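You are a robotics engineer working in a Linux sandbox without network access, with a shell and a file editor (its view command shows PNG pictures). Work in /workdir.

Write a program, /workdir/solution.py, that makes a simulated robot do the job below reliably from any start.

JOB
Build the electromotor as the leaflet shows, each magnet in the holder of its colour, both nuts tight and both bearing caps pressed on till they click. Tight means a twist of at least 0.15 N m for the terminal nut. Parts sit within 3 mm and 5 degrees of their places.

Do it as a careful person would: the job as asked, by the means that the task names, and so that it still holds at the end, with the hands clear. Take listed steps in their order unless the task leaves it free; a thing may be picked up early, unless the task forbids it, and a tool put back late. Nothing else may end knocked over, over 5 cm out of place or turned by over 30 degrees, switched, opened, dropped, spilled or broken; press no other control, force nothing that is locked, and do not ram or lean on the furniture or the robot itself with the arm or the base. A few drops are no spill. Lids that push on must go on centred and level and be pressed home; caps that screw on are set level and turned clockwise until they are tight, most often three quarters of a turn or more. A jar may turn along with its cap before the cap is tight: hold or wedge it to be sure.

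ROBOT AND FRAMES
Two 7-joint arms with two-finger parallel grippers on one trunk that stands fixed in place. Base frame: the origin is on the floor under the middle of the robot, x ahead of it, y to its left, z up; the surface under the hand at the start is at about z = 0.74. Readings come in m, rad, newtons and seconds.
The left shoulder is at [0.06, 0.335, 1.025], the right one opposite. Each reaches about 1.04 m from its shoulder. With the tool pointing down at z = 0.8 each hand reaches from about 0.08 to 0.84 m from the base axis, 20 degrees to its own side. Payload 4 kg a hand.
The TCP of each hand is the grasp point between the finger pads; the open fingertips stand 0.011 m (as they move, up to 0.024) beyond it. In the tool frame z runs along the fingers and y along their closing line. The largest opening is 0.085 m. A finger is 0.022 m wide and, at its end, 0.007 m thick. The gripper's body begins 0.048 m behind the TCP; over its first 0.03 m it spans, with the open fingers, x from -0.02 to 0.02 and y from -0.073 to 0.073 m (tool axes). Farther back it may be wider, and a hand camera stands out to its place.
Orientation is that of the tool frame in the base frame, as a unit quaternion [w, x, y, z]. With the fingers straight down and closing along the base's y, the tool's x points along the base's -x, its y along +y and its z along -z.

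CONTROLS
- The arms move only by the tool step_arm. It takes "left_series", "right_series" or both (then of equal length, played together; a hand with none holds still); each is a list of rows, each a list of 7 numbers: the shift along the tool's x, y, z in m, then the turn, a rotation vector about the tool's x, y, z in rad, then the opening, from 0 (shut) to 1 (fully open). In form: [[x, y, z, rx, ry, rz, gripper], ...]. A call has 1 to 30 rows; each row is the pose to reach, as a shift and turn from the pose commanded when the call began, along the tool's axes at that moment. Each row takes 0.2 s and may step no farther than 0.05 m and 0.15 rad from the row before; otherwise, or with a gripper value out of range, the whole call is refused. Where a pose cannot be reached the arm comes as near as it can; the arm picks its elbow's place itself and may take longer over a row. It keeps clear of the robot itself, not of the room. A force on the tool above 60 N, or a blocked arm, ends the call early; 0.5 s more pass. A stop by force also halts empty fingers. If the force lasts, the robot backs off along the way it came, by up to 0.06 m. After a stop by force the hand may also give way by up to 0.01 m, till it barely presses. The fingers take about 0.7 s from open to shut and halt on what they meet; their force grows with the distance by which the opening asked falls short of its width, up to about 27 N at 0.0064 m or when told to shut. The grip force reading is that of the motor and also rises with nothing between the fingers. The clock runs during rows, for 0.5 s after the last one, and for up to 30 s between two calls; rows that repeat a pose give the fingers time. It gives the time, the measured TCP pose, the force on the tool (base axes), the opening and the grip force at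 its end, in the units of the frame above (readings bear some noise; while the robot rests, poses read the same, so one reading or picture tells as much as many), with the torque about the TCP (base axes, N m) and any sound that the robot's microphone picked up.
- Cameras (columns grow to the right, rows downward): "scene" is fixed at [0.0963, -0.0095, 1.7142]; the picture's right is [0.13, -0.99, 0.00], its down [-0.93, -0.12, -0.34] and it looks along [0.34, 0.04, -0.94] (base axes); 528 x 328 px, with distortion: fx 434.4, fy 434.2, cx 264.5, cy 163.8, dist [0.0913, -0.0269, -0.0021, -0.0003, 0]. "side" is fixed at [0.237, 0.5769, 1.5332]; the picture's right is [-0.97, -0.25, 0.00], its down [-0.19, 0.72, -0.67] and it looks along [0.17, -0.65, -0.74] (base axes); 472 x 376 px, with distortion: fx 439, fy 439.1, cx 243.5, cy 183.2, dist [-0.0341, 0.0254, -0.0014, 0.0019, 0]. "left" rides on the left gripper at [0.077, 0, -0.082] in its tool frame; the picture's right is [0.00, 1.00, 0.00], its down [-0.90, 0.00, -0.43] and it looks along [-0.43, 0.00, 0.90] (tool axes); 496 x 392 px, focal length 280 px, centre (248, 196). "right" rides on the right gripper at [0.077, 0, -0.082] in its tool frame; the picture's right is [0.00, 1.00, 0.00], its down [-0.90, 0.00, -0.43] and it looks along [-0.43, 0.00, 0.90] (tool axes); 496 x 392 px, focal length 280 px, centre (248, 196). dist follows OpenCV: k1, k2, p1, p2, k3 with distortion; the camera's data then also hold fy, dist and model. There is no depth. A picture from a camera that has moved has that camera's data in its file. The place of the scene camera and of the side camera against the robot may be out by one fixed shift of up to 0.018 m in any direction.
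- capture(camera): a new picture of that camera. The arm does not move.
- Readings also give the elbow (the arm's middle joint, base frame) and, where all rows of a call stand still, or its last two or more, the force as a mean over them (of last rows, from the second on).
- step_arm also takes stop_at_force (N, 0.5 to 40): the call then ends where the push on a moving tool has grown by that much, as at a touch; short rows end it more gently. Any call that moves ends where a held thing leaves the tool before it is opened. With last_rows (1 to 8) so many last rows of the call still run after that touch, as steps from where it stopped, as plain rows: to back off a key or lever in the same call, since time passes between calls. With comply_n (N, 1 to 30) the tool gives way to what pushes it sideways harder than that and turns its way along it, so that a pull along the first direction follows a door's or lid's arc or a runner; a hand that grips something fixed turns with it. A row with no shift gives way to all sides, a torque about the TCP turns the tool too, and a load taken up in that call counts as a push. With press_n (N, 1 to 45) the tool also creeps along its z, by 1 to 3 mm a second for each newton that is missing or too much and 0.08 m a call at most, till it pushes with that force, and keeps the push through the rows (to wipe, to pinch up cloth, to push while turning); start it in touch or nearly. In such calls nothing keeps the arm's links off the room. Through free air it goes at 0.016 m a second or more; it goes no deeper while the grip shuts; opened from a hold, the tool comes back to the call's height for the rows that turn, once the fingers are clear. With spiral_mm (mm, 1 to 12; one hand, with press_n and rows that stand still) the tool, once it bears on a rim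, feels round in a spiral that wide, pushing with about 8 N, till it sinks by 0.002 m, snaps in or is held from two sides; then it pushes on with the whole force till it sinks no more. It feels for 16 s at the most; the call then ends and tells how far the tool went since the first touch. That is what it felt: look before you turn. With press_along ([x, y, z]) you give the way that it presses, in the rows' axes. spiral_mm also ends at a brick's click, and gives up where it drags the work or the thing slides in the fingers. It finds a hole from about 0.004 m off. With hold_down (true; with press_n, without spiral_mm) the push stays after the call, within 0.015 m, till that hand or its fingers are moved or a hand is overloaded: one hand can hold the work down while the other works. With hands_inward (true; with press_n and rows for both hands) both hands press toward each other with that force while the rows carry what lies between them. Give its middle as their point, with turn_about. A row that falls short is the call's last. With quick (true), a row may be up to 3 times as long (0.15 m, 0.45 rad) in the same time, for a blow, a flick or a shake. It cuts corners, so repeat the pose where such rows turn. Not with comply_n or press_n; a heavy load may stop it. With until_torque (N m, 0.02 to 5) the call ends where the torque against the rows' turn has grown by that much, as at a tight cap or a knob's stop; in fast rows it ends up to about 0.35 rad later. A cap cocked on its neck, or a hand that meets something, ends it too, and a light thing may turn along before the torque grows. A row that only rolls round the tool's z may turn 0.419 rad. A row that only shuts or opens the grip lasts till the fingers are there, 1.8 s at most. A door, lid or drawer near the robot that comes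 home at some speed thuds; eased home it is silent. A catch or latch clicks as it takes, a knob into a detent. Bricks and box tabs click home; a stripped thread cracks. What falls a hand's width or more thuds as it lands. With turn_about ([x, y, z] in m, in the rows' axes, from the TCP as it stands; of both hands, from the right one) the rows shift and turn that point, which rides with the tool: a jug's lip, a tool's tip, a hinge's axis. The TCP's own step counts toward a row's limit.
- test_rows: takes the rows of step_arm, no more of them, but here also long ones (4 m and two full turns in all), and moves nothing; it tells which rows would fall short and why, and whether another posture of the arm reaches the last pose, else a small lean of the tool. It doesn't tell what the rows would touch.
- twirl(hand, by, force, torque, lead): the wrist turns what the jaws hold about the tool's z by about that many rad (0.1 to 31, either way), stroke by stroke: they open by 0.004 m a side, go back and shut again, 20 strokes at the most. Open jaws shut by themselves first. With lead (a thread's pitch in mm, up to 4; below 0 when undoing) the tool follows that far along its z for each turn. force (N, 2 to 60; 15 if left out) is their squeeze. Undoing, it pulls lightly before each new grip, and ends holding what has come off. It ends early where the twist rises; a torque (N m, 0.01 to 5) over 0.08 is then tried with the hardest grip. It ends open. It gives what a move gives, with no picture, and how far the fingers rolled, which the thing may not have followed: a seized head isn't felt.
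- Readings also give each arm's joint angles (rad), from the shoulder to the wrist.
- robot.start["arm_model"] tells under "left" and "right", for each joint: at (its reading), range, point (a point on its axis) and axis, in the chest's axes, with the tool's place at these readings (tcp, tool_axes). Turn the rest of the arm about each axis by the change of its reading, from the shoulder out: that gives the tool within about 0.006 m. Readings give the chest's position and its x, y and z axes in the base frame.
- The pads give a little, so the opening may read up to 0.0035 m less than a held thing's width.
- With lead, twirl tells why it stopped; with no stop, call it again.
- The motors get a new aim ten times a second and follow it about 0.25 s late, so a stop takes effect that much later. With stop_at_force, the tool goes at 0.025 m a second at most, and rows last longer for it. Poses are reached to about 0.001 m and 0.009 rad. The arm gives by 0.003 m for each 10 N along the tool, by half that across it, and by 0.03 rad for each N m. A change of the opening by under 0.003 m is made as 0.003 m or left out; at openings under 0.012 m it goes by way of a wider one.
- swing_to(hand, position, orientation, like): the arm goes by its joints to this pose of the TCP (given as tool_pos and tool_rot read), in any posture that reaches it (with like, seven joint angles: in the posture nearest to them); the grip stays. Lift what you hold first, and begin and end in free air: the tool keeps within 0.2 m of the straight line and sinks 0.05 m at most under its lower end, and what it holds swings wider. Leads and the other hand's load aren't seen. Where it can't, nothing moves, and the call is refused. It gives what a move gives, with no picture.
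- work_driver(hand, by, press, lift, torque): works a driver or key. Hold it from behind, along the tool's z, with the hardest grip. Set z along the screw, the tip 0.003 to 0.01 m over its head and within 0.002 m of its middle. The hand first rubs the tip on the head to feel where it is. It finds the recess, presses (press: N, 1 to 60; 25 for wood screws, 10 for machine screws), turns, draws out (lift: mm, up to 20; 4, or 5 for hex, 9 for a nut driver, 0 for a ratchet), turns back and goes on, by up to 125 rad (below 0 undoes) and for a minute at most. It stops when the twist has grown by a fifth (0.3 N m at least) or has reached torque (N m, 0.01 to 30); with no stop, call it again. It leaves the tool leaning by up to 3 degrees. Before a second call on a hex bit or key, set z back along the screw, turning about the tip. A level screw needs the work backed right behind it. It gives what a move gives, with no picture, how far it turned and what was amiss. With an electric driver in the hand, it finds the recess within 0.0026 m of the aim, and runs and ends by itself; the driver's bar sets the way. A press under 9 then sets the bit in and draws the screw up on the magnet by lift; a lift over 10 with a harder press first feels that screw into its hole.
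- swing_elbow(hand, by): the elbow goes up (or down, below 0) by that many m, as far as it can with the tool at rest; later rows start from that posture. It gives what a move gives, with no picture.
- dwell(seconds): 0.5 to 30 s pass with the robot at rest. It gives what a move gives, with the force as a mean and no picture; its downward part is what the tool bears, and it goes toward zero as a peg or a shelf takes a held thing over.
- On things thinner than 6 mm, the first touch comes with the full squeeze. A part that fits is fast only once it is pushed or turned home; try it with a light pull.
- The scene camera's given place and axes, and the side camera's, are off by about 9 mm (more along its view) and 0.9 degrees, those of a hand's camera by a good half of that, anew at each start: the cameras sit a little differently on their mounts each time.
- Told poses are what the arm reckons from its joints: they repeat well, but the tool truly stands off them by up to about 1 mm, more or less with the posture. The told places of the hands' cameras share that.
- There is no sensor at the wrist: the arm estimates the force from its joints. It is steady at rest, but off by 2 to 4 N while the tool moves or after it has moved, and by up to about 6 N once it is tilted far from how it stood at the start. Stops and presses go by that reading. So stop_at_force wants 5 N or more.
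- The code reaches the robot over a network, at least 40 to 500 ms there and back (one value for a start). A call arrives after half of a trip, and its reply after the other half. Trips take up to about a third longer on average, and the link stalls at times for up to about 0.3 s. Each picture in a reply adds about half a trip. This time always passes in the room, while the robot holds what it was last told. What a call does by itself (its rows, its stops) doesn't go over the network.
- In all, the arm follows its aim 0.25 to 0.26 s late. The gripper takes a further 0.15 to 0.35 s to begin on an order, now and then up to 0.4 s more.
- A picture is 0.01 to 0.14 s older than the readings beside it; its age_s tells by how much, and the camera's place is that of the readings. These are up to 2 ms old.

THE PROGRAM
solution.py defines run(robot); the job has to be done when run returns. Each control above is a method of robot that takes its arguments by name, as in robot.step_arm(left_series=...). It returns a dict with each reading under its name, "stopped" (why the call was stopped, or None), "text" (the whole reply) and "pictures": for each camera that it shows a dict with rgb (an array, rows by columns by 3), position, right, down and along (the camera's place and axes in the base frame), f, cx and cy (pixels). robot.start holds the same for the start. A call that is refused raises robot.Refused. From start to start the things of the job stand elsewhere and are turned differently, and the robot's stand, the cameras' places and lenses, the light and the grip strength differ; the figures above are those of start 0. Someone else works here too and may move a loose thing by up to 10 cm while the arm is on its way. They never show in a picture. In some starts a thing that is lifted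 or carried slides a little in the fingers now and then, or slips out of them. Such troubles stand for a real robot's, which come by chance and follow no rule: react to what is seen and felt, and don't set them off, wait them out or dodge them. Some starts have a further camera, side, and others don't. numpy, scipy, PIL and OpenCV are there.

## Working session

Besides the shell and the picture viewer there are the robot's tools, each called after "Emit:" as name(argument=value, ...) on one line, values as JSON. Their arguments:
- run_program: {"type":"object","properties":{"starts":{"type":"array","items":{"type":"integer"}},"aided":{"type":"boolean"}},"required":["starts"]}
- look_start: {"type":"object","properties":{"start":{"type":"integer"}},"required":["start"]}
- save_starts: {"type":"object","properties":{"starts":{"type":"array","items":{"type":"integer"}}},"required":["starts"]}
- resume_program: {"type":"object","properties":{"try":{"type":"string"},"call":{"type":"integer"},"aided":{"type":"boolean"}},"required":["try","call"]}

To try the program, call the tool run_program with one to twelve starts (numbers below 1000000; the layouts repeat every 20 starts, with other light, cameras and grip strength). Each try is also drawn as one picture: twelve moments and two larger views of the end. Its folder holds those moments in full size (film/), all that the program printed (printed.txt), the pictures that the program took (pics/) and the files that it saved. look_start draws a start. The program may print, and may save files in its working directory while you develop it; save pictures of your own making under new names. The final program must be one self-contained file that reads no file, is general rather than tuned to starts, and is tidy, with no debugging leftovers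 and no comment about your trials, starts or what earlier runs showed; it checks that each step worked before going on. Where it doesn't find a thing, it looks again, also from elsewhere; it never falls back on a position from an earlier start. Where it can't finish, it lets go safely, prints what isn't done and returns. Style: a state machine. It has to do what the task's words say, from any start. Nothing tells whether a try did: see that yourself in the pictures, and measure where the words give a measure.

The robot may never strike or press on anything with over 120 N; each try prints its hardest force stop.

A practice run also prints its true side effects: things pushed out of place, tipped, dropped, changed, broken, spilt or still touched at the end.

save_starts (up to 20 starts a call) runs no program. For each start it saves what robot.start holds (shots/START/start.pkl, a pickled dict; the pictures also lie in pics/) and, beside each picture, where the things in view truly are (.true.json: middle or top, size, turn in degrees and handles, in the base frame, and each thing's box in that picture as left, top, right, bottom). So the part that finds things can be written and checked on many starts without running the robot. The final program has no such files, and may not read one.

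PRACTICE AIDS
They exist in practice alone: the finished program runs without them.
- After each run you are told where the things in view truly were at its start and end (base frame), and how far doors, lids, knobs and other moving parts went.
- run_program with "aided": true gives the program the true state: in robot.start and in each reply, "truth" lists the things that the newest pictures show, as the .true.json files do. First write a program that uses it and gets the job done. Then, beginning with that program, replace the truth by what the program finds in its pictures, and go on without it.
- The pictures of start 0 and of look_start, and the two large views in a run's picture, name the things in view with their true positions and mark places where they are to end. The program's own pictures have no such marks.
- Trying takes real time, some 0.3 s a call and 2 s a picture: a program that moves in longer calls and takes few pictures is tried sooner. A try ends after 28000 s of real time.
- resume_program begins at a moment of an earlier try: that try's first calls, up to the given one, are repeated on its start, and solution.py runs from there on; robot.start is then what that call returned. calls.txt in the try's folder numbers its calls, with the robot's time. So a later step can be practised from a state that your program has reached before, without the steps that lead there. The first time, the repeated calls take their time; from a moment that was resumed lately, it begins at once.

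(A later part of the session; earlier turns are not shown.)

```bash
cd /workdir && cat p2_kit.py p3_hand.py
```

```text
# ---------------------------------------------------------------- the kit (mm; z from a thing's foot)

PLATE_SIZE, PLATE_TOP = (129.0, 168.9), 16.0
BOARD_SIZE, BOARD_MIDDLE, BOARD_THICKNESS = (290.0, 600.0), (5.0, -10.0), 25.0
LEAFLET_X = 160.0
SOCKETS_Y = (55.0, -58.0)
STUD_X, PIN_X, BRUSH_Y = 44.0, 22.0, -38.0
HOLDER_X, HOLDER_Y = 26.0, 10.0


def base_shape():
    bodies, marks = [box(*PLATE_SIZE, 1, PLATE_TOP)], []
    screens = [box(67, 35, PLATE_TOP, 18.3, 0, HOLDER_Y)]
    for side in (1, -1):
        for y in SOCKETS_Y:
            bodies.append(box(8.8, 12.1, PLATE_TOP, 17.4, side * 19.6, y))
            marks.append(circle(5.1, 18.7, side * 20, y, 12))
        bodies += [box(15.8, 35.6, 30.1, 42.2, side * HOLDER_X, HOLDER_Y),
                   rod(6, PLATE_TOP, 38, side * STUD_X, BRUSH_Y, 12),
                   rod(3.4, PLATE_TOP, 24, side * PIN_X, BRUSH_Y, 12)]
        screens.append(box(15, 35, PLATE_TOP, 30.1, side * HOLDER_X, HOLDER_Y))
    return Shape(bodies + [box(30.4, 18.4, PLATE_TOP, 30, 0, y) for y in SOCKETS_Y], marks, screens, 2.0)


def post_shape():
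    def prong(side):
        levels = [(35.9, 2.2, 0), (43.7, 2.2, 0), (47.2, 4.2, 0), (48, 4.7, 0.8)]
        return np.array([rect(12 - cut - inner, 12 - 2 * cut, z, side * (12 - cut + inner) / 2)
                         for z, inner, cut in levels])
    trunk = np.array([rect(21.4, 9.4, 0), rect(24, 12, 1.6), rect(24, 12, 36)])
    return Shape([trunk, prong(1), prong(-1)])


def brush_shape():
    marks = [circle(7.5, 12, -13.6, 0, 14), circle(5.5, 12, 8.5, 0, 12), rect(13.6, 8.4, 12.3, -2.05),
             rect(9.3, 8.4, 12.3, 17.05)]
    return Shape([box(44.1, 15.8, 0, 12, -0.45), box(1, 8, 12, 45, 22.3)], marks, [box(4, 8, 45, 50, 21)])


def armature_shape():
    bodies = [rod(37.8, -5, 25, corners=24), rod(3.6, -71.6, 65.2, corners=12), rod(13.8, -46.6, -30.5),
              rod(17.8, 65.2, 71.8), rod(8.3, -50.4, -48.2, corners=12), rod(8.3, 45.3, 47.5, corners=12)]
    return Shape([along_y(body) for body in bodies], screens=[along_y(rod(30, -12, 32))])


def standing(shape, *turns):
    """The poses in which a shape rests on a level top, its middle over the origin."""
    poses = [pose(rx=rx * DEG, ry=ry * DEG) for rx, ry in turns]
    return [pose(*-carry(T, shape.middle)[:2], -carry(T, shape.cloud)[:, 2].min()) @ T for T in poses]


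class Kind:
    """A sort of part.

    `tints` are its colours. `rests` lists how it may lie, upright first, and `twin` is the least
    turn in degrees that leaves the upright part as it was. `holds` lists grips from above: the
    fingertips' place on the part and the width between them. `lead` is the height over its seat
    at which it first meets something, and `push` the force in newtons that seats it.
    """

    def __init__(self, name, shape, tints, rests, twin, holds, lead, push, stand=None):
        self.name, self.shape, self.tints, self.rests = name, shape, tints, standing(shape, (0, 0), *rests)
        self.twin, self.holds, self.lead, self.push, self.stand = twin, holds, lead, push, stand


BASE = base_shape()
CORNER_BLOCKS = Shape(screens=[box(30, 30, 0, 10, x, y) for x in (-60, 60) for y in (-80, 80)])
LABEL = Shape(screens=[box(18, 115, -5, 0, -128.2, 220.5)])
LEAFLET = Shape(screens=[np.array([rect(200, 1000, -BOARD_THICKNESS, LEAFLET_X + 100), rect(10, 1000, 245, LEAFLET_X + 100)])])
NUT_SHAPE = Shape([rod(23.35, 4.4, 14.1, corners=32)], [circle(6.5, 14.1, corners=14)], [rod(14, 0, 4.4)])
MAGNET_SHAPE = Shape([box(10, 30, 0, 40, bevel=0.8)], [rect(8.2, 28.2, 40)])

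POST = Kind("bearing post", post_shape(), ["white"], [(90, 0), (0, 90)], 180,
            [(at(0, 0, 22), 12), (at(0, 0, 22, 90), 24)], 14, 12)
BRUSH = Kind("brush holder", brush_shape(), ["black", "gold"], [(90, 0), (-90, 0), (0, 90), (0, 221)], 360,
             [(at(-6, 0, 3), 16)], 22, 10)
NUT = Kind("terminal nut", NUT_SHAPE,
           ["red"], [(90, 0)], 30, [(at(0, 0, 7), 23.4)], 10, 5, Shape(screens=[rod(4, 0, 10)]))
ARMATURE = Kind("armature", armature_shape(), ["white", "black", "gold", "red", "wood"], [], 360,
                [(at(0, 10, -6, 90), 38)], 18, 12, Shape(screens=[box(20, 8, -22, 4, 0, y) for y in (-58, 55)]))
CAP = Kind("bearing cap", Shape([box(29.2, 17, 0, 12, bevel=0.6), rod(4.4, 12, 14, corners=12)]),
           ["gold"], [(90, 0), (0, 90), (180, 0)], 180, [(at(0, 0, 3, 90), 29), (at(0, 0, 6), 17)], 5, 10)
RED_MAGNET, BLUE_MAGNET = (
    Kind(colour + " magnet", MAGNET_SHAPE, [colour], [(90, 0), (0, 90)], 180,
         [(at(x, 0, 23), 30) for x in (-6, 6)], 12, 10, Shape(screens=[box(17, 37, 0, 6)]))
    for colour in ("red", "blue"))
ARMATURE.rests = [at(z=22)]
KINDS = POST, BRUSH, NUT, ARMATURE, CAP, RED_MAGNET, BLUE_MAGNET

# The leaflet's steps in their order: a part and its seat on the base.
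STEPS = [*((POST, at(0, y, PLATE_TOP)) for y in SOCKETS_Y[::-1]),
         (BRUSH, at(-30.45, BRUSH_Y, PLATE_TOP)), (BRUSH, at(30.45, BRUSH_Y, PLATE_TOP, 180)),
         *((NUT, at(x, BRUSH_Y, 28)) for x in (-STUD_X, STUD_X)),
         (ARMATURE, at(0, 0, 54)),
         *((CAP, at(0, y, 60)) for y in SOCKETS_Y[::-1]),
         (RED_MAGNET, at(-HOLDER_X, HOLDER_Y, 30)), (BLUE_MAGNET, at(HOLDER_X, HOLDER_Y, 30))]


# ---------------------------------------------------------------- the hands
# A hand's frame lies at its TCP, with z up along the wrist, y along the closing line and x away
# from the camera.

FLIP = np.diag([-1.0, 1, -1, 1])
CAMERA = pose(-0.077, 0, 0.082, ry=-25.5 * DEG) @ np.array([[0, 1, 0, 0], [1, 0, 0, 0], [0, 0, -1, 0], [0, 0, 0, 1.0]])
FULL_OPENING = 85.0
WRIST_RANGE = 175 * DEG
SHOULDER = np.array([0.06, 0.335])


def tip_depth(opening):
    """How far the fingertips stand below the TCP (mm); they swing forward as they shut."""
    return 11.2 - 43.4 + math.sqrt(57.15 ** 2 - (37.16 - (FULL_OPENING - opening) / 2) ** 2)


@functools.lru_cache(maxsize=64)
def finger_shapes(opening):
    """The two fingers; their links count as screens."""
    tip, inner = -tip_depth(opening), opening / 2
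    profile = [(11, 37.8), (11, 4.5), (9.7, 1.3), (6.5, 0), (-6.5, 0), (-9.7, 1.3), (-11, 4.5), (-11, 37.8)]

    def finger(side):
        pad = np.array([[(x, side * y, tip + z) for x, z in profile] for y in (inner, inner + 6.65)])
        back = np.array([rect(15, thick, tip + z, 0, side * (inner + 6.7 + thick / 2))
                         for z, thick in ((3, 2), (10, 6.3), (38, 6.3))])
        links = np.array([rect(28, 29, tip + 37, 0, side * (inner + 15.5)), rect(40, 62 + 0.3 * inner - 6, 80, 0,
                                                                                 side * (34 + 0.15 * inner))])
        return Shape([pad], screens=[back, links])

    return finger(1), finger(-1)


WRIST = Shape(screens=[box(40, 80, 44, 96), rod(78, 96, 260, corners=10), box(26, 40, 79, 126, 44),
                       box(44, 36, 79, 126, -81), box(50, 90, 122, 185, -58)])


def hand_shapes(opening):
    return [*finger_shapes(round(float(opening), 1)), WRIST]


class Trouble(Exception):
    """A step did not work out."""


class Hand:
    """One arm with its gripper and camera."""

    def __init__(self, robot, side):
        self.robot, self.side = robot, side
        self.sign = 1 if side == "left" else -1
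        self.mount = CAMERA
        self.offsets, self.sounds = [], []
        self.read(robot.start)
        self.asked = min(self.opening, FULL_OPENING)

    def read(self, reply):
        w, x, y, z = reply[self.side + "_tool_rot"]
        tool = np.eye(4)
        tool[:3, :3] = Rotation.from_quat([x, y, z, w]).as_matrix()
        tool[:3, 3] = reply[self.side + "_tool_pos"]
        self.pose = self.reading = tool @ FLIP
        self.force = np.array(reply[self.side + "_force"])
        self.opening = reply[self.side + "_opening"] / MM
        self.wrist = reply[self.side + "_joint angles"][6]
        self.reply = reply
        return self.listen(reply)

    def listen(self, reply):
        self.sounds += [line for line in reply["text"].splitlines() if line.startswith("heard")]
        return reply

    def look(self):
        """A new picture, with the camera's and the hand's poses at that moment.

        The camera's told pose is steadier than the hand's reading, but stands off it: by one
        shift that is fixed in the room and by another that rides on the hand.
        """
        picture = Picture(self.listen(self.robot.capture(camera=self.side))["pictures"][self.side])
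        steady = picture.told @ inv(CAMERA)
        self.offsets.append(np.c_[np.eye(3), steady[:3, :3], self.reading[:3, 3] - steady[:3, 3]])
        rows = np.concatenate([np.eye(6, 7) / 20, *self.offsets])
        shifts = np.linalg.lstsq(rows[:, :6], rows[:, 6], rcond=None)[0]
        self.pose = picture.hand = pose(*shifts[:3]) @ steady @ pose(*shifts[3:])
        picture.camera = picture.hand @ self.mount
        picture.fingers = [(finger, picture.hand) for finger in hand_shapes(self.opening)[:2]]
        return picture

    def bearing(self, T):
        return math.atan2(T[1, 3] - self.sign * SHOULDER[1], T[0, 3] - SHOULDER[0])

    def wrist_at(self, T):
        """About where the last joint stands for a pose of the hand; 0 is the middle of its range."""
        return wrap(math.pi + self.sign * (self.bearing(T) - yaw_of(T)))

    def play(self, poses, openings=None, **options):
        """One call of step_arm through poses that are given relative to the hand."""
        openings = openings or [self.asked] * len(poses)
        self.asked = openings[-1]
        rows = [[*map(float, unpack(FLIP @ T @ FLIP)), opening / FULL_OPENING] for T, opening in zip(poses, openings)]
        return self.read(self.robot.step_arm(**{self.side + "_series": rows}, **options))

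    def move(self, *goals, pace=30.0, **options):
        """One call, straight from goal to goal at `pace` mm a row."""
        rows, start = [], np.eye(4)
        for goal in goals:
            step = unpack(inv(self.pose @ start) @ goal)
            count = max(np.linalg.norm(step[:3]) / (pace * MM), np.linalg.norm(step[3:]) / 0.14)
            count = min(max(math.ceil(count), 1), 29 // len(goals))
            rows += [start @ pose(*step * k / count) for k in range(1, count + 1)]
            start = rows[-1]
        return self.play(rows + rows[-1:], **options)

    def shift(self, x=0.0, y=0.0, z=0.0, **options):
        return self.move(at(x, y, z) @ self.pose, **options)

    def travel(self, goal, pace=30.0):
        """Through free air to the goal, turning the way round that the wrist allows."""
        for _ in range(6):
            turn = wrap(yaw_of(goal) - yaw_of(self.pose))
            wrist = self.wrist + self.sign * (self.bearing(goal) - self.bearing(self.pose) - turn)
            if abs(wrist) > WRIST_RANGE + 30 * DEG:
                turn -= math.copysign(2 * math.pi, turn)
            way = goal[:3, 3] - self.pose[:3, 3]
            share = min(1.0, 140 * DEG / max(abs(turn), 1e-6), 25 * pace * MM / max(np.linalg.norm(way), 1e-6))
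            stage = goal
            if share < 1:
                stage = pose(rz=share * turn) @ self.pose
                stage[:3, 3] = self.pose[:3, 3] + share * way
            reply = self.move(stage, pace=pace)
            if reply["stopped"]:
                raise Trouble("the " + self.side + " arm was stopped: " + str(reply["stopped"]))
            if self.near(goal, 4, 2):
                return
            if "out of reach" in reply["text"] and not self.near(stage, 4, 2):
                break
        raise Trouble("the " + self.side + " arm can't reach its goal")

    def feel_to(self, goal):
        """Slowly to a goal among things; a touch on the way is trouble."""
        if self.move(goal, stop_at_force=9)["stopped"] or not self.near(goal, 4, 2.5):
            raise Trouble("the " + self.side + " hand met something on its way")

    def near(self, goal, millimetres, degrees):
        off = unpack(inv(self.pose) @ goal)
        return np.linalg.norm(off[:3]) < millimetres * MM and np.linalg.norm(off[3:]) < degrees * DEG

    def grip(self, opening):
        self.asked = opening
        return self.play([np.eye(4)] * 2)

    def press(self, force, rows=8, **options):
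        return self.play([np.eye(4)] * rows, press_n=force, **options)


def mount_from_fingers(picture):
    """The camera's pose on the hand, from where the fingers show, and how well they match."""
    def attempt(guess):
        def scene(v):
            return [(picture, finger, inv(guess @ pose(*v))) for finger, _ in picture.fingers]

        v = fit(scene, [0.01] * 3 + [0.005] * 3, (6, 4, 3, 2, 1.5), slide=14)
        return guess @ pose(*v), min(Sight(*term).support() for term in scene(v))

    guesses = [CAMERA @ at(x, y, z) for x in (-5, 5) for y in (-9, 0, 9) for z in (-9, 0, 9)]
    return max(map(attempt, guesses), key=lambda found: found[1])
```

```bash
cd /workdir && cat p4_see.py
```

```text
# ---------------------------------------------------------------- finding things

BOARD_GREEN = np.array([92.0, 150.0, 82.0])


@functools.lru_cache(maxsize=2)
def tints_of(picture):
    """Masks of the picture's colours, balanced on the green of the board."""
    r, g, b = np.moveaxis(picture.smooth + 8, 2, 0)
    board = picture.smooth[(g > 1.2 * r) & (g > 1.2 * b)]
    gains = BOARD_GREEN / np.median(board, 0) if len(board) > 2000 else 1.0
    r, g, b = np.moveaxis(picture.smooth * gains + 8, 2, 0)
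    u, v = np.log(r / g), np.log(g / b)
    tints = {"green": (v - u > 0.52) & (u < -0.17) & (v > 0.15),
             "blue": (u + v < -0.25) & (v < 0.05),
             "red": (u > 0.48) & (v < 0.5 * u)}
    rest = ~(tints["green"] | tints["blue"] | tints["red"])
    tints["gold"] = rest & (v > 0.42) & (u + v > 0.5)
    tints["black"] = rest & ~tints["gold"] & (np.where(u + v < 0.25, 135, 75) > g)
    tints["white"] = rest & (u + v < 0.22) & (g > 95)
    tints["wood"] = rest & ~(tints["gold"] | tints["black"] | tints["white"])
    return tints


def tinted(picture, kind):
    """Mask of a kind's colours, with their blurred rim."""
    tints = tints_of(picture)
    core = np.any([tints[tint] for tint in kind.tints], 0).astype(np.uint8)
    return (cv2.dilate(core, np.ones((3, 3), np.uint8)) > 0) & ~tints["green"]


def blobs(mask, least=25):
    """The connected patches of a mask with their holes filled, each as an array of pixels."""
    mask = cv2.morphologyEx(mask.astype(np.uint8), cv2.MORPH_CLOSE, np.ones((3, 3), np.uint8))
    count, labels, stats, _ = cv2.connectedComponentsWithStats(mask)
    return [np.argwhere(binary_fill_holes(labels[y:y + h, x:x + w] == k))[:, ::-1] + (x, y)
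            for k, (x, y, w, h, area) in enumerate(stats) if k and area >= least]


def on_level(picture, pixels, z):
    """Where the rays through these pixels meet the height z."""
    flat = (np.asarray(pixels) - picture.centre) / picture.f
    rays = np.concatenate([flat, np.ones_like(flat[..., :1])], -1) @ picture.camera[:3, :3].T
    return picture.camera[:3, 3] + rays * (z - picture.camera[2, 3]) / np.minimum(rays[..., 2:], -1e-3)


def silhouette(picture, things, corner=(0, 0), size=None):
    """Mask of where shapes at their places show, in the whole picture or in a window of it."""
    mask = np.zeros((picture.size if size is None else size)[::-1], np.uint8)
    for shape, place in things:
        seen = inv(picture.camera) @ place
        for corners in shape.corners:
            points = carry(seen, corners)
            if points[:, 2].max() > 0.01:
                pixels = np.clip(picture.project(points) - corner, -2000, 2000)
                cv2.fillConvexPoly(mask, cv2.convexHull(np.rint(16 * pixels).astype(np.int32)), 1, shift=4)
    return mask > 0


def sight_of(picture, shape, place, others=()):
    """Arguments of a Sight for a shape at a place in the base frame."""
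    back = inv(picture.camera)
    return picture, shape, back @ place, [(s, back @ T) for s, T in [*picture.fingers, *others]]


def refine(pictures, shape, place, spread, others=(), reaches=(4, 3, 2, 1.5), slide=0, axes=None):
    """A shape's place fitted to pictures, and the share of its edges that they confirm.

    `spread` is how far the place may be off: x, y, z in mm, then three turns in degrees. They
    count from the shape's middle, along the axes of the pose `axes` (of the base frame if None).
    """
    pivot = np.eye(4) if axes is None else axes.copy()
    pivot[:3, 3] = carry(place, shape.middle)
    rest = inv(pivot) @ place

    def scene(v):
        return [sight_of(picture, shape, pivot @ pose(*v) @ rest, others) for picture in pictures]

    v = fit(scene, np.multiply(spread, [MM] * 3 + [DEG] * 3), reaches, slide)
    return pivot @ pose(*v) @ rest, float(np.mean([Sight(*term).support() for term in scene(v)]))


class Imprint:
    """The edges that a picture shows on a held part, pinned onto its shape so that they can be found again."""

    def __init__(self, picture, shape, place, others):
        slopes = picture.slopes()
        slopes = np.take_along_axis(slopes, np.linalg.norm(slopes, axis=3).argmax(2)[..., None, None], 2)[:, :, 0]
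        ridges = cv2.Canny(*np.moveaxis(10 * slopes, 2, 0).astype(np.int16), 45, 60, L2gradient=True)
        area = cv2.dilate(silhouette(picture, [(shape, place)]).astype(np.uint8), np.ones((3, 3), np.uint8))
        rows, columns = np.nonzero(ridges & area)
        normals = slopes[rows, columns] / np.linalg.norm(slopes[rows, columns], axis=1, keepdims=True)
        pixels = np.c_[columns, rows].astype(float)
        pixels += normals * picture.edges_near(pixels, normals, 1)[0][:, None]
        camera = inv(place) @ picture.camera
        eye, far = camera[:3, 3], carry(camera, np.c_[(pixels - picture.centre) / picture.f, np.ones(len(pixels))])
        reach = shape.meets(eye, far, 0)
        reach = np.where(reach < 1, reach, shape.meets(eye, far, 0.6 * MM))
        points, keep = eye + reach[:, None] * (far - eye), reach < 1
        for other, other_place in others:
            between = inv(other_place) @ place
            keep &= ~other.hides(carry(between, eye), carry(between, points), 1.5 * MM)
        self.points, self.middle = points[keep], shape.middle
        self.tangents = np.c_[-normals[:, 1], normals[:, 0], np.zeros(len(normals))][keep] @ camera[:3, :3].T
        self.heading = np.rint(np.arctan2(normals[keep, 1], normals[keep, 0]) / math.pi * 8).astype(int) % 8

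    def outline(self, eye):
        return np.arange(len(self.points))

    def find(self, picture, held):
        """The part's pose in the hand's frame, and its support; it may have slid and swung between the pads."""
        angles = np.arange(8) * math.pi / 8
        across = np.linalg.norm(picture.slopes() @ np.array([np.cos(angles), np.sin(angles)]), axis=2)
        worth = np.sqrt(np.minimum(across, 20))
        few = slice(None, None, len(self.points) // 250 + 1)
        sight = inv(picture.camera) @ picture.hand
        pivot = pose(*carry(held, self.middle))
        shifts = np.array([(a + b, 0, a - b) for a in np.arange(-14, 14.1, 0.25) for b in np.arange(-9, 9.1, 1.5)]) * MM
        guesses = []
        for swing in np.arange(-30, 31, 2) * DEG:
            swung = pivot @ pose(ry=swing) @ inv(pivot) @ held
            pixels = picture.project(carry(sight, carry(swung, self.points[few]) + shifts[:, None]))
            columns, rows = np.moveaxis(np.clip(np.rint(pixels), 0, picture.size - 1).astype(int), 2, 0)
            scores = worth[rows, columns, self.heading[few]].mean(1)
            guesses.append((scores.max(), pose(*shifts[scores.argmax()]) @ swung))
        guesses = [held] + [guess for _, guess in sorted(guesses, key=lambda guess: -guess[0])[:3]]
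        fits = [refine([picture], self, picture.hand @ guess, (3, 0.5, 3, 1, 3, 1), (), (2, 1.5, 1.5), axes=picture.hand)
                for guess in guesses]
        place, support = max(fits, key=lambda found: found[1] + 0.03 * (found is fits[0]))
        return inv(picture.hand) @ place, support


def find_base(picture, board_z):
    """The motor base, known by its red and blue holders; None if it doesn't show."""
    rim = board_z + 38 * MM
    tints = tints_of(picture)
    reds, blues = ([on_level(picture, blob.mean(0), rim) for blob in blobs(tints[colour])]
                   for colour in ("red", "blue"))
    best, best_support = None, 0.5
    for red in reds:
        for blue in blues:
            across = blue - red
            if abs(np.linalg.norm(across) / MM - 2 * HOLDER_X) > 14:
                continue
            for turn in (0, -8, 8):
                guess = pose(*(red + blue) / 2, rz=math.atan2(across[1], across[0]) + turn * DEG)
                guess = guess @ at(0, -HOLDER_Y, -38)
                guess, _ = refine([picture], BASE, guess, (10, 10, 10, 0, 0, 5), reaches=(8, 6, 4), slide=10)
                place, support = refine([picture], BASE, guess, (5, 5, 5, 0, 0, 3))
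                if support > best_support:
                    best, best_support = place, support
    return best


def floor_under(base, point):
    """The height of the plate, the board or the table, whichever lies under a point."""
    x, y, _ = carry(inv(base), point) / MM
    level = -BOARD_THICKNESS
    if abs(x - BOARD_MIDDLE[0]) < BOARD_SIZE[0] / 2 and abs(y - BOARD_MIDDLE[1]) < BOARD_SIZE[1] / 2:
        level = PLATE_TOP if abs(x) < PLATE_SIZE[0] / 2 and abs(y) < PLATE_SIZE[1] / 2 else 0
    return carry(base, np.array([x, y, level]) * MM)[2]


class Part:
    """A part as it was seen; `rest` tells which way up it lies (0 for upright)."""

    def __init__(self, kind, place, rest=0, score=1.0):
        self.kind, self.place, self.rest, self.score = kind, place, rest, score
        self.middle = carry(place, kind.shape.middle)
        self.solid = kind.shape, place


def match_blob(picture, blob, kind, floor, others):
    """The part of a kind, lying at the height `floor`, that best explains a blob; or None."""
    shape, centre = kind.shape, blob.mean(0)
    corner = blob.min(0) - 12
    size = blob.max(0) + 12 - corner
    target = np.zeros(size[::-1], bool)
    target[tuple((blob - corner).T[::-1])] = True
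    reach = picture.f * shape.radius / np.linalg.norm(on_level(picture, centre, floor) - picture.camera[:3, 3])
    if not 0.5 < np.linalg.norm(blob - centre, axis=1).max() / reach < 2.2:
        return None

    def overlap(place):
        mask = silhouette(picture, [(shape, place)], corner, size)
        return (mask & target).sum() / (mask | target).sum(), mask

    guesses = []
    for rest, lying in enumerate(kind.rests):
        height = floor + carry(lying, shape.middle)[2]
        spot = on_level(picture, centre, height)
        for yaw in range(0, 360 if rest else kind.twin, 15):
            place = pose(*spot[:2], floor, rz=yaw * DEG) @ lying
            mask = overlap(place)[1]
            if mask.any():
                place = pose(*spot - on_level(picture, np.argwhere(mask).mean(0)[::-1] + corner, height)) @ place
                guesses.append((overlap(place)[0], rest, place))
    guesses.sort(key=lambda guess: -guess[0])
    upright = [guess for guess in guesses[4:] if guess[1] == 0][:2]
    best = None
    for share, rest, place in guesses[:4] + upright:
        if share > 0.4:
            place, support = refine([picture], shape, place, (3, 3, 0, 0, 0, 8), others, (3, 2, 1.5), int(reach / 8))
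            score = support * overlap(place)[0] * (0.85 if rest else 1)
            if score > (best.score if best else 0.3):
                best = Part(kind, place, rest, score)
    return best


def find_parts(picture, kinds, base, known):
    """The parts that show whole on or beside the board, apart from the known things."""
    free = ~silhouette(picture, [*picture.fingers, *known, (LABEL, base)])
    found = []
    for kind in kinds:
        for blob in blobs(tinted(picture, kind) & free, 60):
            spot = on_level(picture, blob.mean(0), base[2, 3] + 10 * MM)
            x, y, _ = carry(inv(base), spot) / MM
            if picture.inside(blob, 1).all() and abs(x) < LEAFLET_X + 10 and abs(y) < 420:
                part = match_blob(picture, blob, kind, floor_under(base, spot), known)
                if part:
                    found.append((part.score * len(blob), part, blob))
    parts = []
    for _, part, blob in sorted(found, key=lambda entry: -entry[0]):
        if silhouette(picture, [other.solid for other in parts])[blob[:, 1], blob[:, 0]].mean() < 0.3:
            parts.append(part)
    return parts


def follow(picture, part, known):
    """A part fitted anew where it was last seen; None if it is no longer there."""
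    place, support = refine([picture], *part.solid, (3, 3, 0, 0, 0, 6), known, slide=4)
    area = silhouette(picture, [(part.kind.shape, place)]) & ~silhouette(picture, picture.fingers)
    if support > 0.45 and tinted(picture, part.kind)[area].mean() > 0.7:
        return Part(part.kind, place, part.rest, 0.9 * support * (0.85 if part.rest else 1))
    return None


def mount_from_base(pictures, base):
    """The camera's pose on the hand and the base's place, from views of the base from several sides."""
    first = pictures[0]
    mount = inv(first.hand) @ first.camera
    base = refine(pictures[1:2], BASE, base, (5, 5, 5, 0, 0, 3), reaches=(8, 6, 4, 3, 2), slide=10)[0]

    def scene(v):
        for picture in pictures:
            picture.camera = picture.hand @ mount @ pose(*v[:6])
        fingers = inv(mount @ pose(*v[:6])) @ pose(0, 0, 0, *v[12:])
        return [*(sight_of(picture, BASE, base @ pose(*v[6:12])) for picture in pictures),
                *((first, finger, fingers) for finger, _ in first.fingers)]

    v = fit(scene, [0.003] * 3 + [0.01] * 3 + [0.003] * 5 + [0.02] + [0.003] * 3, (6, 5, 4, 3, 2, 1.5))
    return mount @ pose(*v[:6]), base @ pose(*v[6:12])
```

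```bash
cd /workdir && cat p5_job.py
```

```text
# ---------------------------------------------------------------- the job

TABLE_Z = 0.74
CRUISE = 88.0
PITCH = 0.8
NUT_RISE = 5.6
STROKE = 200.0
TRIES = 6
MOST_STATES = 300


class Job:
    """The state machine: each state is a method that returns the next one."""

    def __init__(self, robot):
        self.robot = robot
        self.hands = Hand(robot, "left"), Hand(robot, "right")
        self.hand = self.hands[0]
        self.base = None
        self.todo, self.done = list(STEPS), []
        self.loose, self.stands = [], []
        self.part = self.hold = self.width = self.seat = self.held = self.imprint = None
        self.pictures = []
        self.tries = self.turns = 0

    def run(self):
        state = self.locate
        for _ in range(MOST_STATES):
            try:
                state = state()
            except (Trouble, self.robot.Refused) as trouble:
                print("trouble:", trouble)
                state = self.recover
            if state is None:
                break
        self.finish()

    # ------------------------------------------------------------ what is known

    @property
    def kind(self):
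        return self.todo[0][0]

    def built(self):
        """The base and what has been fitted to it."""
        return [(BASE, self.base), (CORNER_BLOCKS, self.base),
                *((kind.shape, self.base @ seat) for kind, seat in self.done)]

    def obstacles(self):
        return [*self.built(), (LEAFLET, self.base), *self.stands,
                *(part.solid for part in self.loose if part is not self.part)]

    def note_parts(self, picture):
        """Brings the list of loose parts up to date with a picture; returns those that it shows."""
        kinds = [kind for kind in KINDS if any(kind is step[0] for step in self.todo)]
        seen = find_parts(picture, kinds, self.base, self.built())
        hidden, unseen = silhouette(picture, picture.fingers), []
        for old in self.loose:
            rivals = [new for new in seen if np.linalg.norm(old.middle - new.middle) < 15 * MM]
            pixels = picture.project(carry(inv(picture.camera) @ old.place, old.kind.shape.cloud))
            if picture.inside(pixels).all() and hidden[tuple(pixels.astype(int).T[::-1])].mean() < 0.1:
                again = follow(picture, old, self.built())
                if again and all(again.score > rival.score for rival in rivals):
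                    seen = [new for new in seen if new not in rivals] + [again]
            elif not rivals:
                unseen.append(old)
        self.loose = seen + unseen
        return seen

    def hand_for(self, point):
        return self.hands[0 if point[1] > self.base[1, 3] else 1]

    def height(self):
        """How far the held part stands above its seat, in mm."""
        return (inv(self.base @ self.seat) @ self.hand.pose @ self.held)[2, 3] / MM

    # ------------------------------------------------------------ moving about

    def lookout(self, hand):
        return self.base @ at(25, hand.sign * 270, 220, 180)

    def fly(self, goal):
        """Up to where nothing is in the way, across, and gently down to the goal."""
        hand = self.hand

        def raised(T):
            things = [(shape, T) for shape in hand_shapes(hand.opening)]
            if self.held is not None:
                things.append((self.kind.shape, T @ self.held))
            lowest = min(carry(place, shape.cloud)[:, 2].min() for shape, place in things)
            return pose(z=max(0, self.base[2, 3] + CRUISE * MM - lowest)) @ T

        for stage in raised(hand.pose), raised(goal):
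            if not hand.near(stage, 3, 1.5):
                hand.travel(stage)
        if not hand.near(goal, 4, 2):
            hand.feel_to(goal)

    def park(self):
        self.hand.asked = min(self.hand.opening, FULL_OPENING)
        self.fly(self.lookout(self.hand))
        self.hand.grip(FULL_OPENING)

    def use(self, hand):
        """Works on with this hand; the other one waits at its lookout."""
        if hand is not self.hand:
            self.park()
            self.hand = hand

    # ------------------------------------------------------------ states: getting ready

    def locate(self):
        """Finds the base in the first pictures, or from other places over the table."""
        spots = [None] + [(x, y) for x in (450, 330) for y in (130, 330)]
        for spot in spots:
            for hand in self.hands:
                if spot:
                    hand.travel(at(spot[0], hand.sign * spot[1], 1080, 90 * hand.sign))
                picture = hand.look()
                if not spot:
                    hand.mount = mount_from_fingers(picture)[0]
                    picture.camera = picture.hand @ hand.mount
                if self.base is None:
                    self.base = find_base(picture, TABLE_Z + BOARD_THICKNESS * MM)
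            if self.base is not None:
                return self.calibrate
        return None

    def calibrate(self):
        """Learns how each camera sits on its hand, and looks over both halves of the board."""
        for hand in self.hands:
            hand.travel(pose(z=max(0, hand.pose[2, 3] - self.lookout(hand)[2, 3])) @ self.lookout(hand))
        for hand in self.hands[::-1]:
            self.hand = hand
            pictures = []
            for yaw, height in (180, 190), (180, 105), (90, 105), (90, 190):
                self.fly(self.base @ at(0, 0, height, hand.sign * yaw) @ at(77 - 0.36 * (height + 57)))
                pictures.append(hand.look())
            hand.mount, self.base = mount_from_base(pictures, self.base)
            self.park()
            for part in self.note_parts(hand.look()):
                if part.kind.stand and not part.rest:
                    self.stands.append((part.kind.stand, part.place))
        return self.choose

    # ------------------------------------------------------------ states: fetching a part

    def choose(self):
        """Picks a part for the next step."""
        if not self.todo:
            return self.inspect
        parts = [part for part in self.loose if part.kind is self.kind]
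        if not parts:
            return self.search
        self.part = max(parts, key=lambda part: min(part.score, 0.5) - np.linalg.norm(part.middle - self.base[:3, 3]) / 10)
        self.use(self.hand_for(self.part.middle))
        return self.approach

    def search(self):
        """Looks over the board from one place after another till a part for the step shows."""
        hands = sorted(self.hands, key=lambda hand: hand is not self.hand)
        for x, y, z, yaw in (25, 270, 220, 180), (0, 100, 200, 180), (-40, 200, 220, 90), (-100, 250, 260, 180):
            for hand in hands:
                self.use(hand)
                hand.asked = FULL_OPENING
                self.fly(self.base @ at(x, hand.sign * y, z, hand.sign * yaw))
                if any(part.kind is self.kind for part in self.note_parts(hand.look())):
                    return self.choose
        return None

    def plan(self):
        """Chooses the hold and the way round that leave the hand most room, here and at the seat."""
        hand, kind, obstacles = self.hand, self.kind, self.obstacles()

        def room(T, opening):
            wrist = abs(hand.wrist_at(T))
            gap = min(clearance(shape, T, obstacles, 5) for shape in hand_shapes(opening))
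            return gap - (wrist / WRIST_RANGE) ** 2 - 20 * (wrist > WRIST_RANGE - 10 * DEG)

        options = []
        for rank, (tips, width) in enumerate(kind.holds):
            for turn in range(0, 360, min(kind.twin, 180)):
                hold = tips @ at(0, 0, tip_depth(width), turn)
                seats = [self.todo[0][1] @ at(yaw=yaw) for yaw in range(0, 360, kind.twin)]
                there, seat = max(((room(self.base @ seat @ hold, width + 7), seat) for seat in seats),
                                  key=lambda option: option[0])
                for slack in 16, 8:
                    here = room(self.part.place @ hold, width + slack)
                    options.append((here + there + slack / 8 - rank / 2, hold, width, seat, width + slack))
        _, self.hold, self.width, self.seat, hand.asked = max(options, key=lambda option: option[0])

    def approach(self):
        """Hovers over the part and sees that it is still there."""
        hand = self.hand
        for _ in range(3):
            self.plan()
            goal = self.part.place @ self.hold
            goal[2, 3] = self.base[2, 3] + (CRUISE + tip_depth(self.width)) * MM
            if self.pictures and hand.near(goal, 8, 20):
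                return self.grasp
            self.fly(goal)
            self.pictures = [hand.look()]
            parts = [part for part in self.note_parts(self.pictures[0]) if part.kind is self.kind]
            if not parts:
                self.loose = [part for part in self.loose if part is not self.part]
                raise Trouble("the " + self.kind.name + " is not where it was")
            self.part = min(parts, key=lambda part: np.linalg.norm(part.middle - self.part.middle))
            if self.part.rest:
                raise Trouble("the " + self.kind.name + " lies on its side")
        raise Trouble("the " + self.kind.name + " doesn't stay in its place")

    def grasp(self):
        """Lowers the open fingers round the part, looks once more, and shuts them."""
        hand, shape, place = self.hand, self.kind.shape, self.part.place
        goal = place @ self.hold
        hand.move(at(z=(hand.pose[2, 3] - goal[2, 3]) / MM - 15) @ goal)
        hand.feel_to(goal)
        self.pictures.append(hand.look())
        place, _ = refine(self.pictures, shape, place, (2, 2, 2, 0, 0, 3), self.stands, (6, 4, 3, 2, 1.5))
        if Sight(*sight_of(self.pictures[-1], shape, place, self.stands)).support() < 0.35:
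            raise Trouble("the " + self.kind.name + " is not between the fingers")
        if not hand.near(place @ self.hold, 1.5, 1.5 if self.kind is not NUT else 20):
            hand.feel_to(place @ self.hold)
        hand.grip(0)
        if abs(hand.opening - self.width) > 3:
            raise Trouble("the fingers did not get hold of the " + self.kind.name)
        picture = hand.look()
        place, _ = refine([picture], shape, place, (1, 1, 0, 0, 0, 2), self.stands)
        self.held = inv(picture.hand) @ place
        self.imprint = Imprint(picture, shape, place, self.stands)
        self.loose.remove(self.part)
        return self.align

    # ------------------------------------------------------------ states: fitting it

    def check_hold(self):
        """Sees that the part is still in the fingers, and where; returns the picture."""
        hand, shape = self.hand, self.kind.shape
        if hand.opening < self.width - 4:
            raise Trouble("the " + self.kind.name + " slipped out")
        picture = hand.look()
        held, support = self.imprint.find(picture, self.held)
        if support < 0.5:
            raise Trouble("can't make out the " + self.kind.name + " in the fingers")
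        before, now = (picture.project(carry(inv(hand.mount) @ T, shape.cloud)) for T in (self.held, held))
        if np.linalg.norm(now - before, axis=1).max() > 1.5:
            print("slid", unpack(held @ inv(self.held)) * U, support)
            self.held = held
        return picture

    def find_base_again(self, picture, part_place):
        others = [(self.kind.shape, part_place), *self.built()[2:]]
        base, support = refine([picture], BASE, self.base, (2, 2, 2, 0, 0, 1), others)
        if support < 0.5:
            raise Trouble("can't make out the base")
        self.base = base

    def align(self):
        """Brings the part over its seat and measures both, as it may have slid in the fingers."""
        hand, over = self.hand, at(z=self.kind.lead + 10)
        self.fly(over @ self.base @ self.seat @ inv(self.held))
        for _ in range(4):
            picture = self.check_hold()
            self.find_base_again(picture, picture.hand @ self.held)
            goal = over @ self.base @ self.seat @ inv(self.held)
            if hand.near(goal, 3, 2):
                return self.insert
            hand.feel_to(goal)
        raise Trouble("can't line the " + self.kind.name + " up with its seat")

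    def insert(self):
        """Lowers the part till it bears, and pushes it home."""
        hand, kind = self.hand, self.kind
        goal = self.base @ self.seat @ inv(self.held)
        home = 2 + NUT_RISE * (kind is NUT) + 1.5 * (kind is CAP)
        hand.move(at(z=kind.lead + 3) @ goal, at(z=-3) @ goal, pace=3, stop_at_force=6)
        hand.press(kind.push)
        if self.height() > home:
            hand.press(kind.push + 4, spiral_mm=2)
        if self.height() > home:
            raise Trouble("the " + kind.name + " does not go into its seat")
        self.turns = NUT_RISE / PITCH + 0.5
        return {NUT: self.screw, CAP: self.click}.get(kind, self.release)

    def over_stud(self, yaw):
        """The hand's pose for turning the nut from straight above."""
        return self.base @ self.todo[0][1] @ at(0, 0, self.height() - self.held[2, 3] / MM, yaw)

    def screw(self):
        """Runs the nut down stroke by stroke, with a grip so light that it slips where the nut sticks."""
        hand, loose, light = self.hand, self.width + 5, self.width - 4.5
        middle = 180 + (hand.bearing(hand.pose) - yaw_of(self.base)) / DEG

        def past_middle():
            return wrap((yaw_of(hand.pose) - yaw_of(self.base)) / DEG - middle, 360)

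        def roll(by, lead):
            rows = math.ceil(abs(by) / 23)
            return [at(0, 0, lead * by / 360 * k / rows, by * k / rows) for k in range(1, rows + 1)]

        while self.turns > 0:
            if not hand.near(self.over_stud(middle + past_middle()), 2, 2):
                hand.grip(loose + 2)
                hand.feel_to(self.over_stud(middle + past_middle()))
            if hand.asked > self.width or past_middle() < 0:
                rows = roll(STROKE / 2 - past_middle(), 0)
                hand.play([at(), *rows, rows[-1]], [loose] * (len(rows) + 1) + [light])
            if abs(hand.opening - self.width) > 3:
                raise Trouble("the nut is not on its stud")
            start = past_middle()
            hand.play(roll(-STROKE / 2 - start, PITCH), until_torque=0.5)
            self.turns -= max(start - past_middle(), 30) / 360
        return self.tighten

    def tighten(self):
        """Twists the nut to well above the torque that counts as tight."""
        hand = self.hand
        hand.grip(self.width + 5)
        hand.travel(self.over_stud(200), pace=10)
        torque = 0.25 if self.tries < 2 else 0.19
        reply = hand.read(self.robot.twirl(hand=hand.side, by=0.8, lead=PITCH, torque=torque, force=25))
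        hand.asked = hand.opening
        if "rose to the torque" in str(reply["stopped"]):
            return self.release
        self.tries, self.turns = self.tries + 1, 0.8
        return self.screw if self.tries < TRIES else None

    def click(self):
        """Presses the cap on till it clicks."""
        hand = self.hand
        hand.sounds.clear()
        for force in 22, 30, 40:
            hand.press(force)
            if any("snap" in sound or "click" in sound for sound in hand.sounds):
                hand.press(4, rows=5)
                return self.release
        raise Trouble("the cap does not click")

    def release(self):
        """Lets go, rises, and sees that the part sits in its place."""
        hand, kind = self.hand, self.kind
        hand.grip(max(self.width + 7, min(hand.opening, FULL_OPENING)))
        self.held = None
        hand.shift(z=45)
        picture = hand.look()
        self.find_base_again(picture, self.base @ self.seat)
        place, support = refine([picture], kind.shape, self.base @ self.seat, (0, 0, 3, 2, 2, 2), self.built())
        off = unpack(inv(self.base @ self.seat) @ place)
        print("placed", kind.name, off * U, support)
        if support < 0.4 or np.linalg.norm(off[:3]) > 3 * MM or np.linalg.norm(off[3:5]) > 4 * DEG:
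            print("the " + kind.name + " does not sit in its place")
            return None
        self.done.append(self.todo.pop(0))
        self.pictures, self.tries = [], 0
        return self.choose

    # ------------------------------------------------------------ states: trouble, and the end

    def recover(self):
        hand = self.hand
        self.pictures = []
        self.tries += 1
        hand.look()
        if self.tries > TRIES:
            return None
        if self.held is not None and hand.asked < self.width and hand.opening > self.width - 4:
            hand.shift(z=max(0, self.kind.lead + 8 - self.height()))
            return self.align
        if self.held is not None or hand.asked < self.width:
            hand.grip(self.width + 7)
        self.held = None
        return self.choose

    def inspect(self):
        return None

    def finish(self):
        try:
            if self.base is not None and self.held is None:
                self.park()
        except (Trouble, self.robot.Refused) as trouble:
            print("trouble:", trouble)
        for kind, _ in self.todo:
            print("not done:", kind.name)


def run(robot):
    Job(robot).run()
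```

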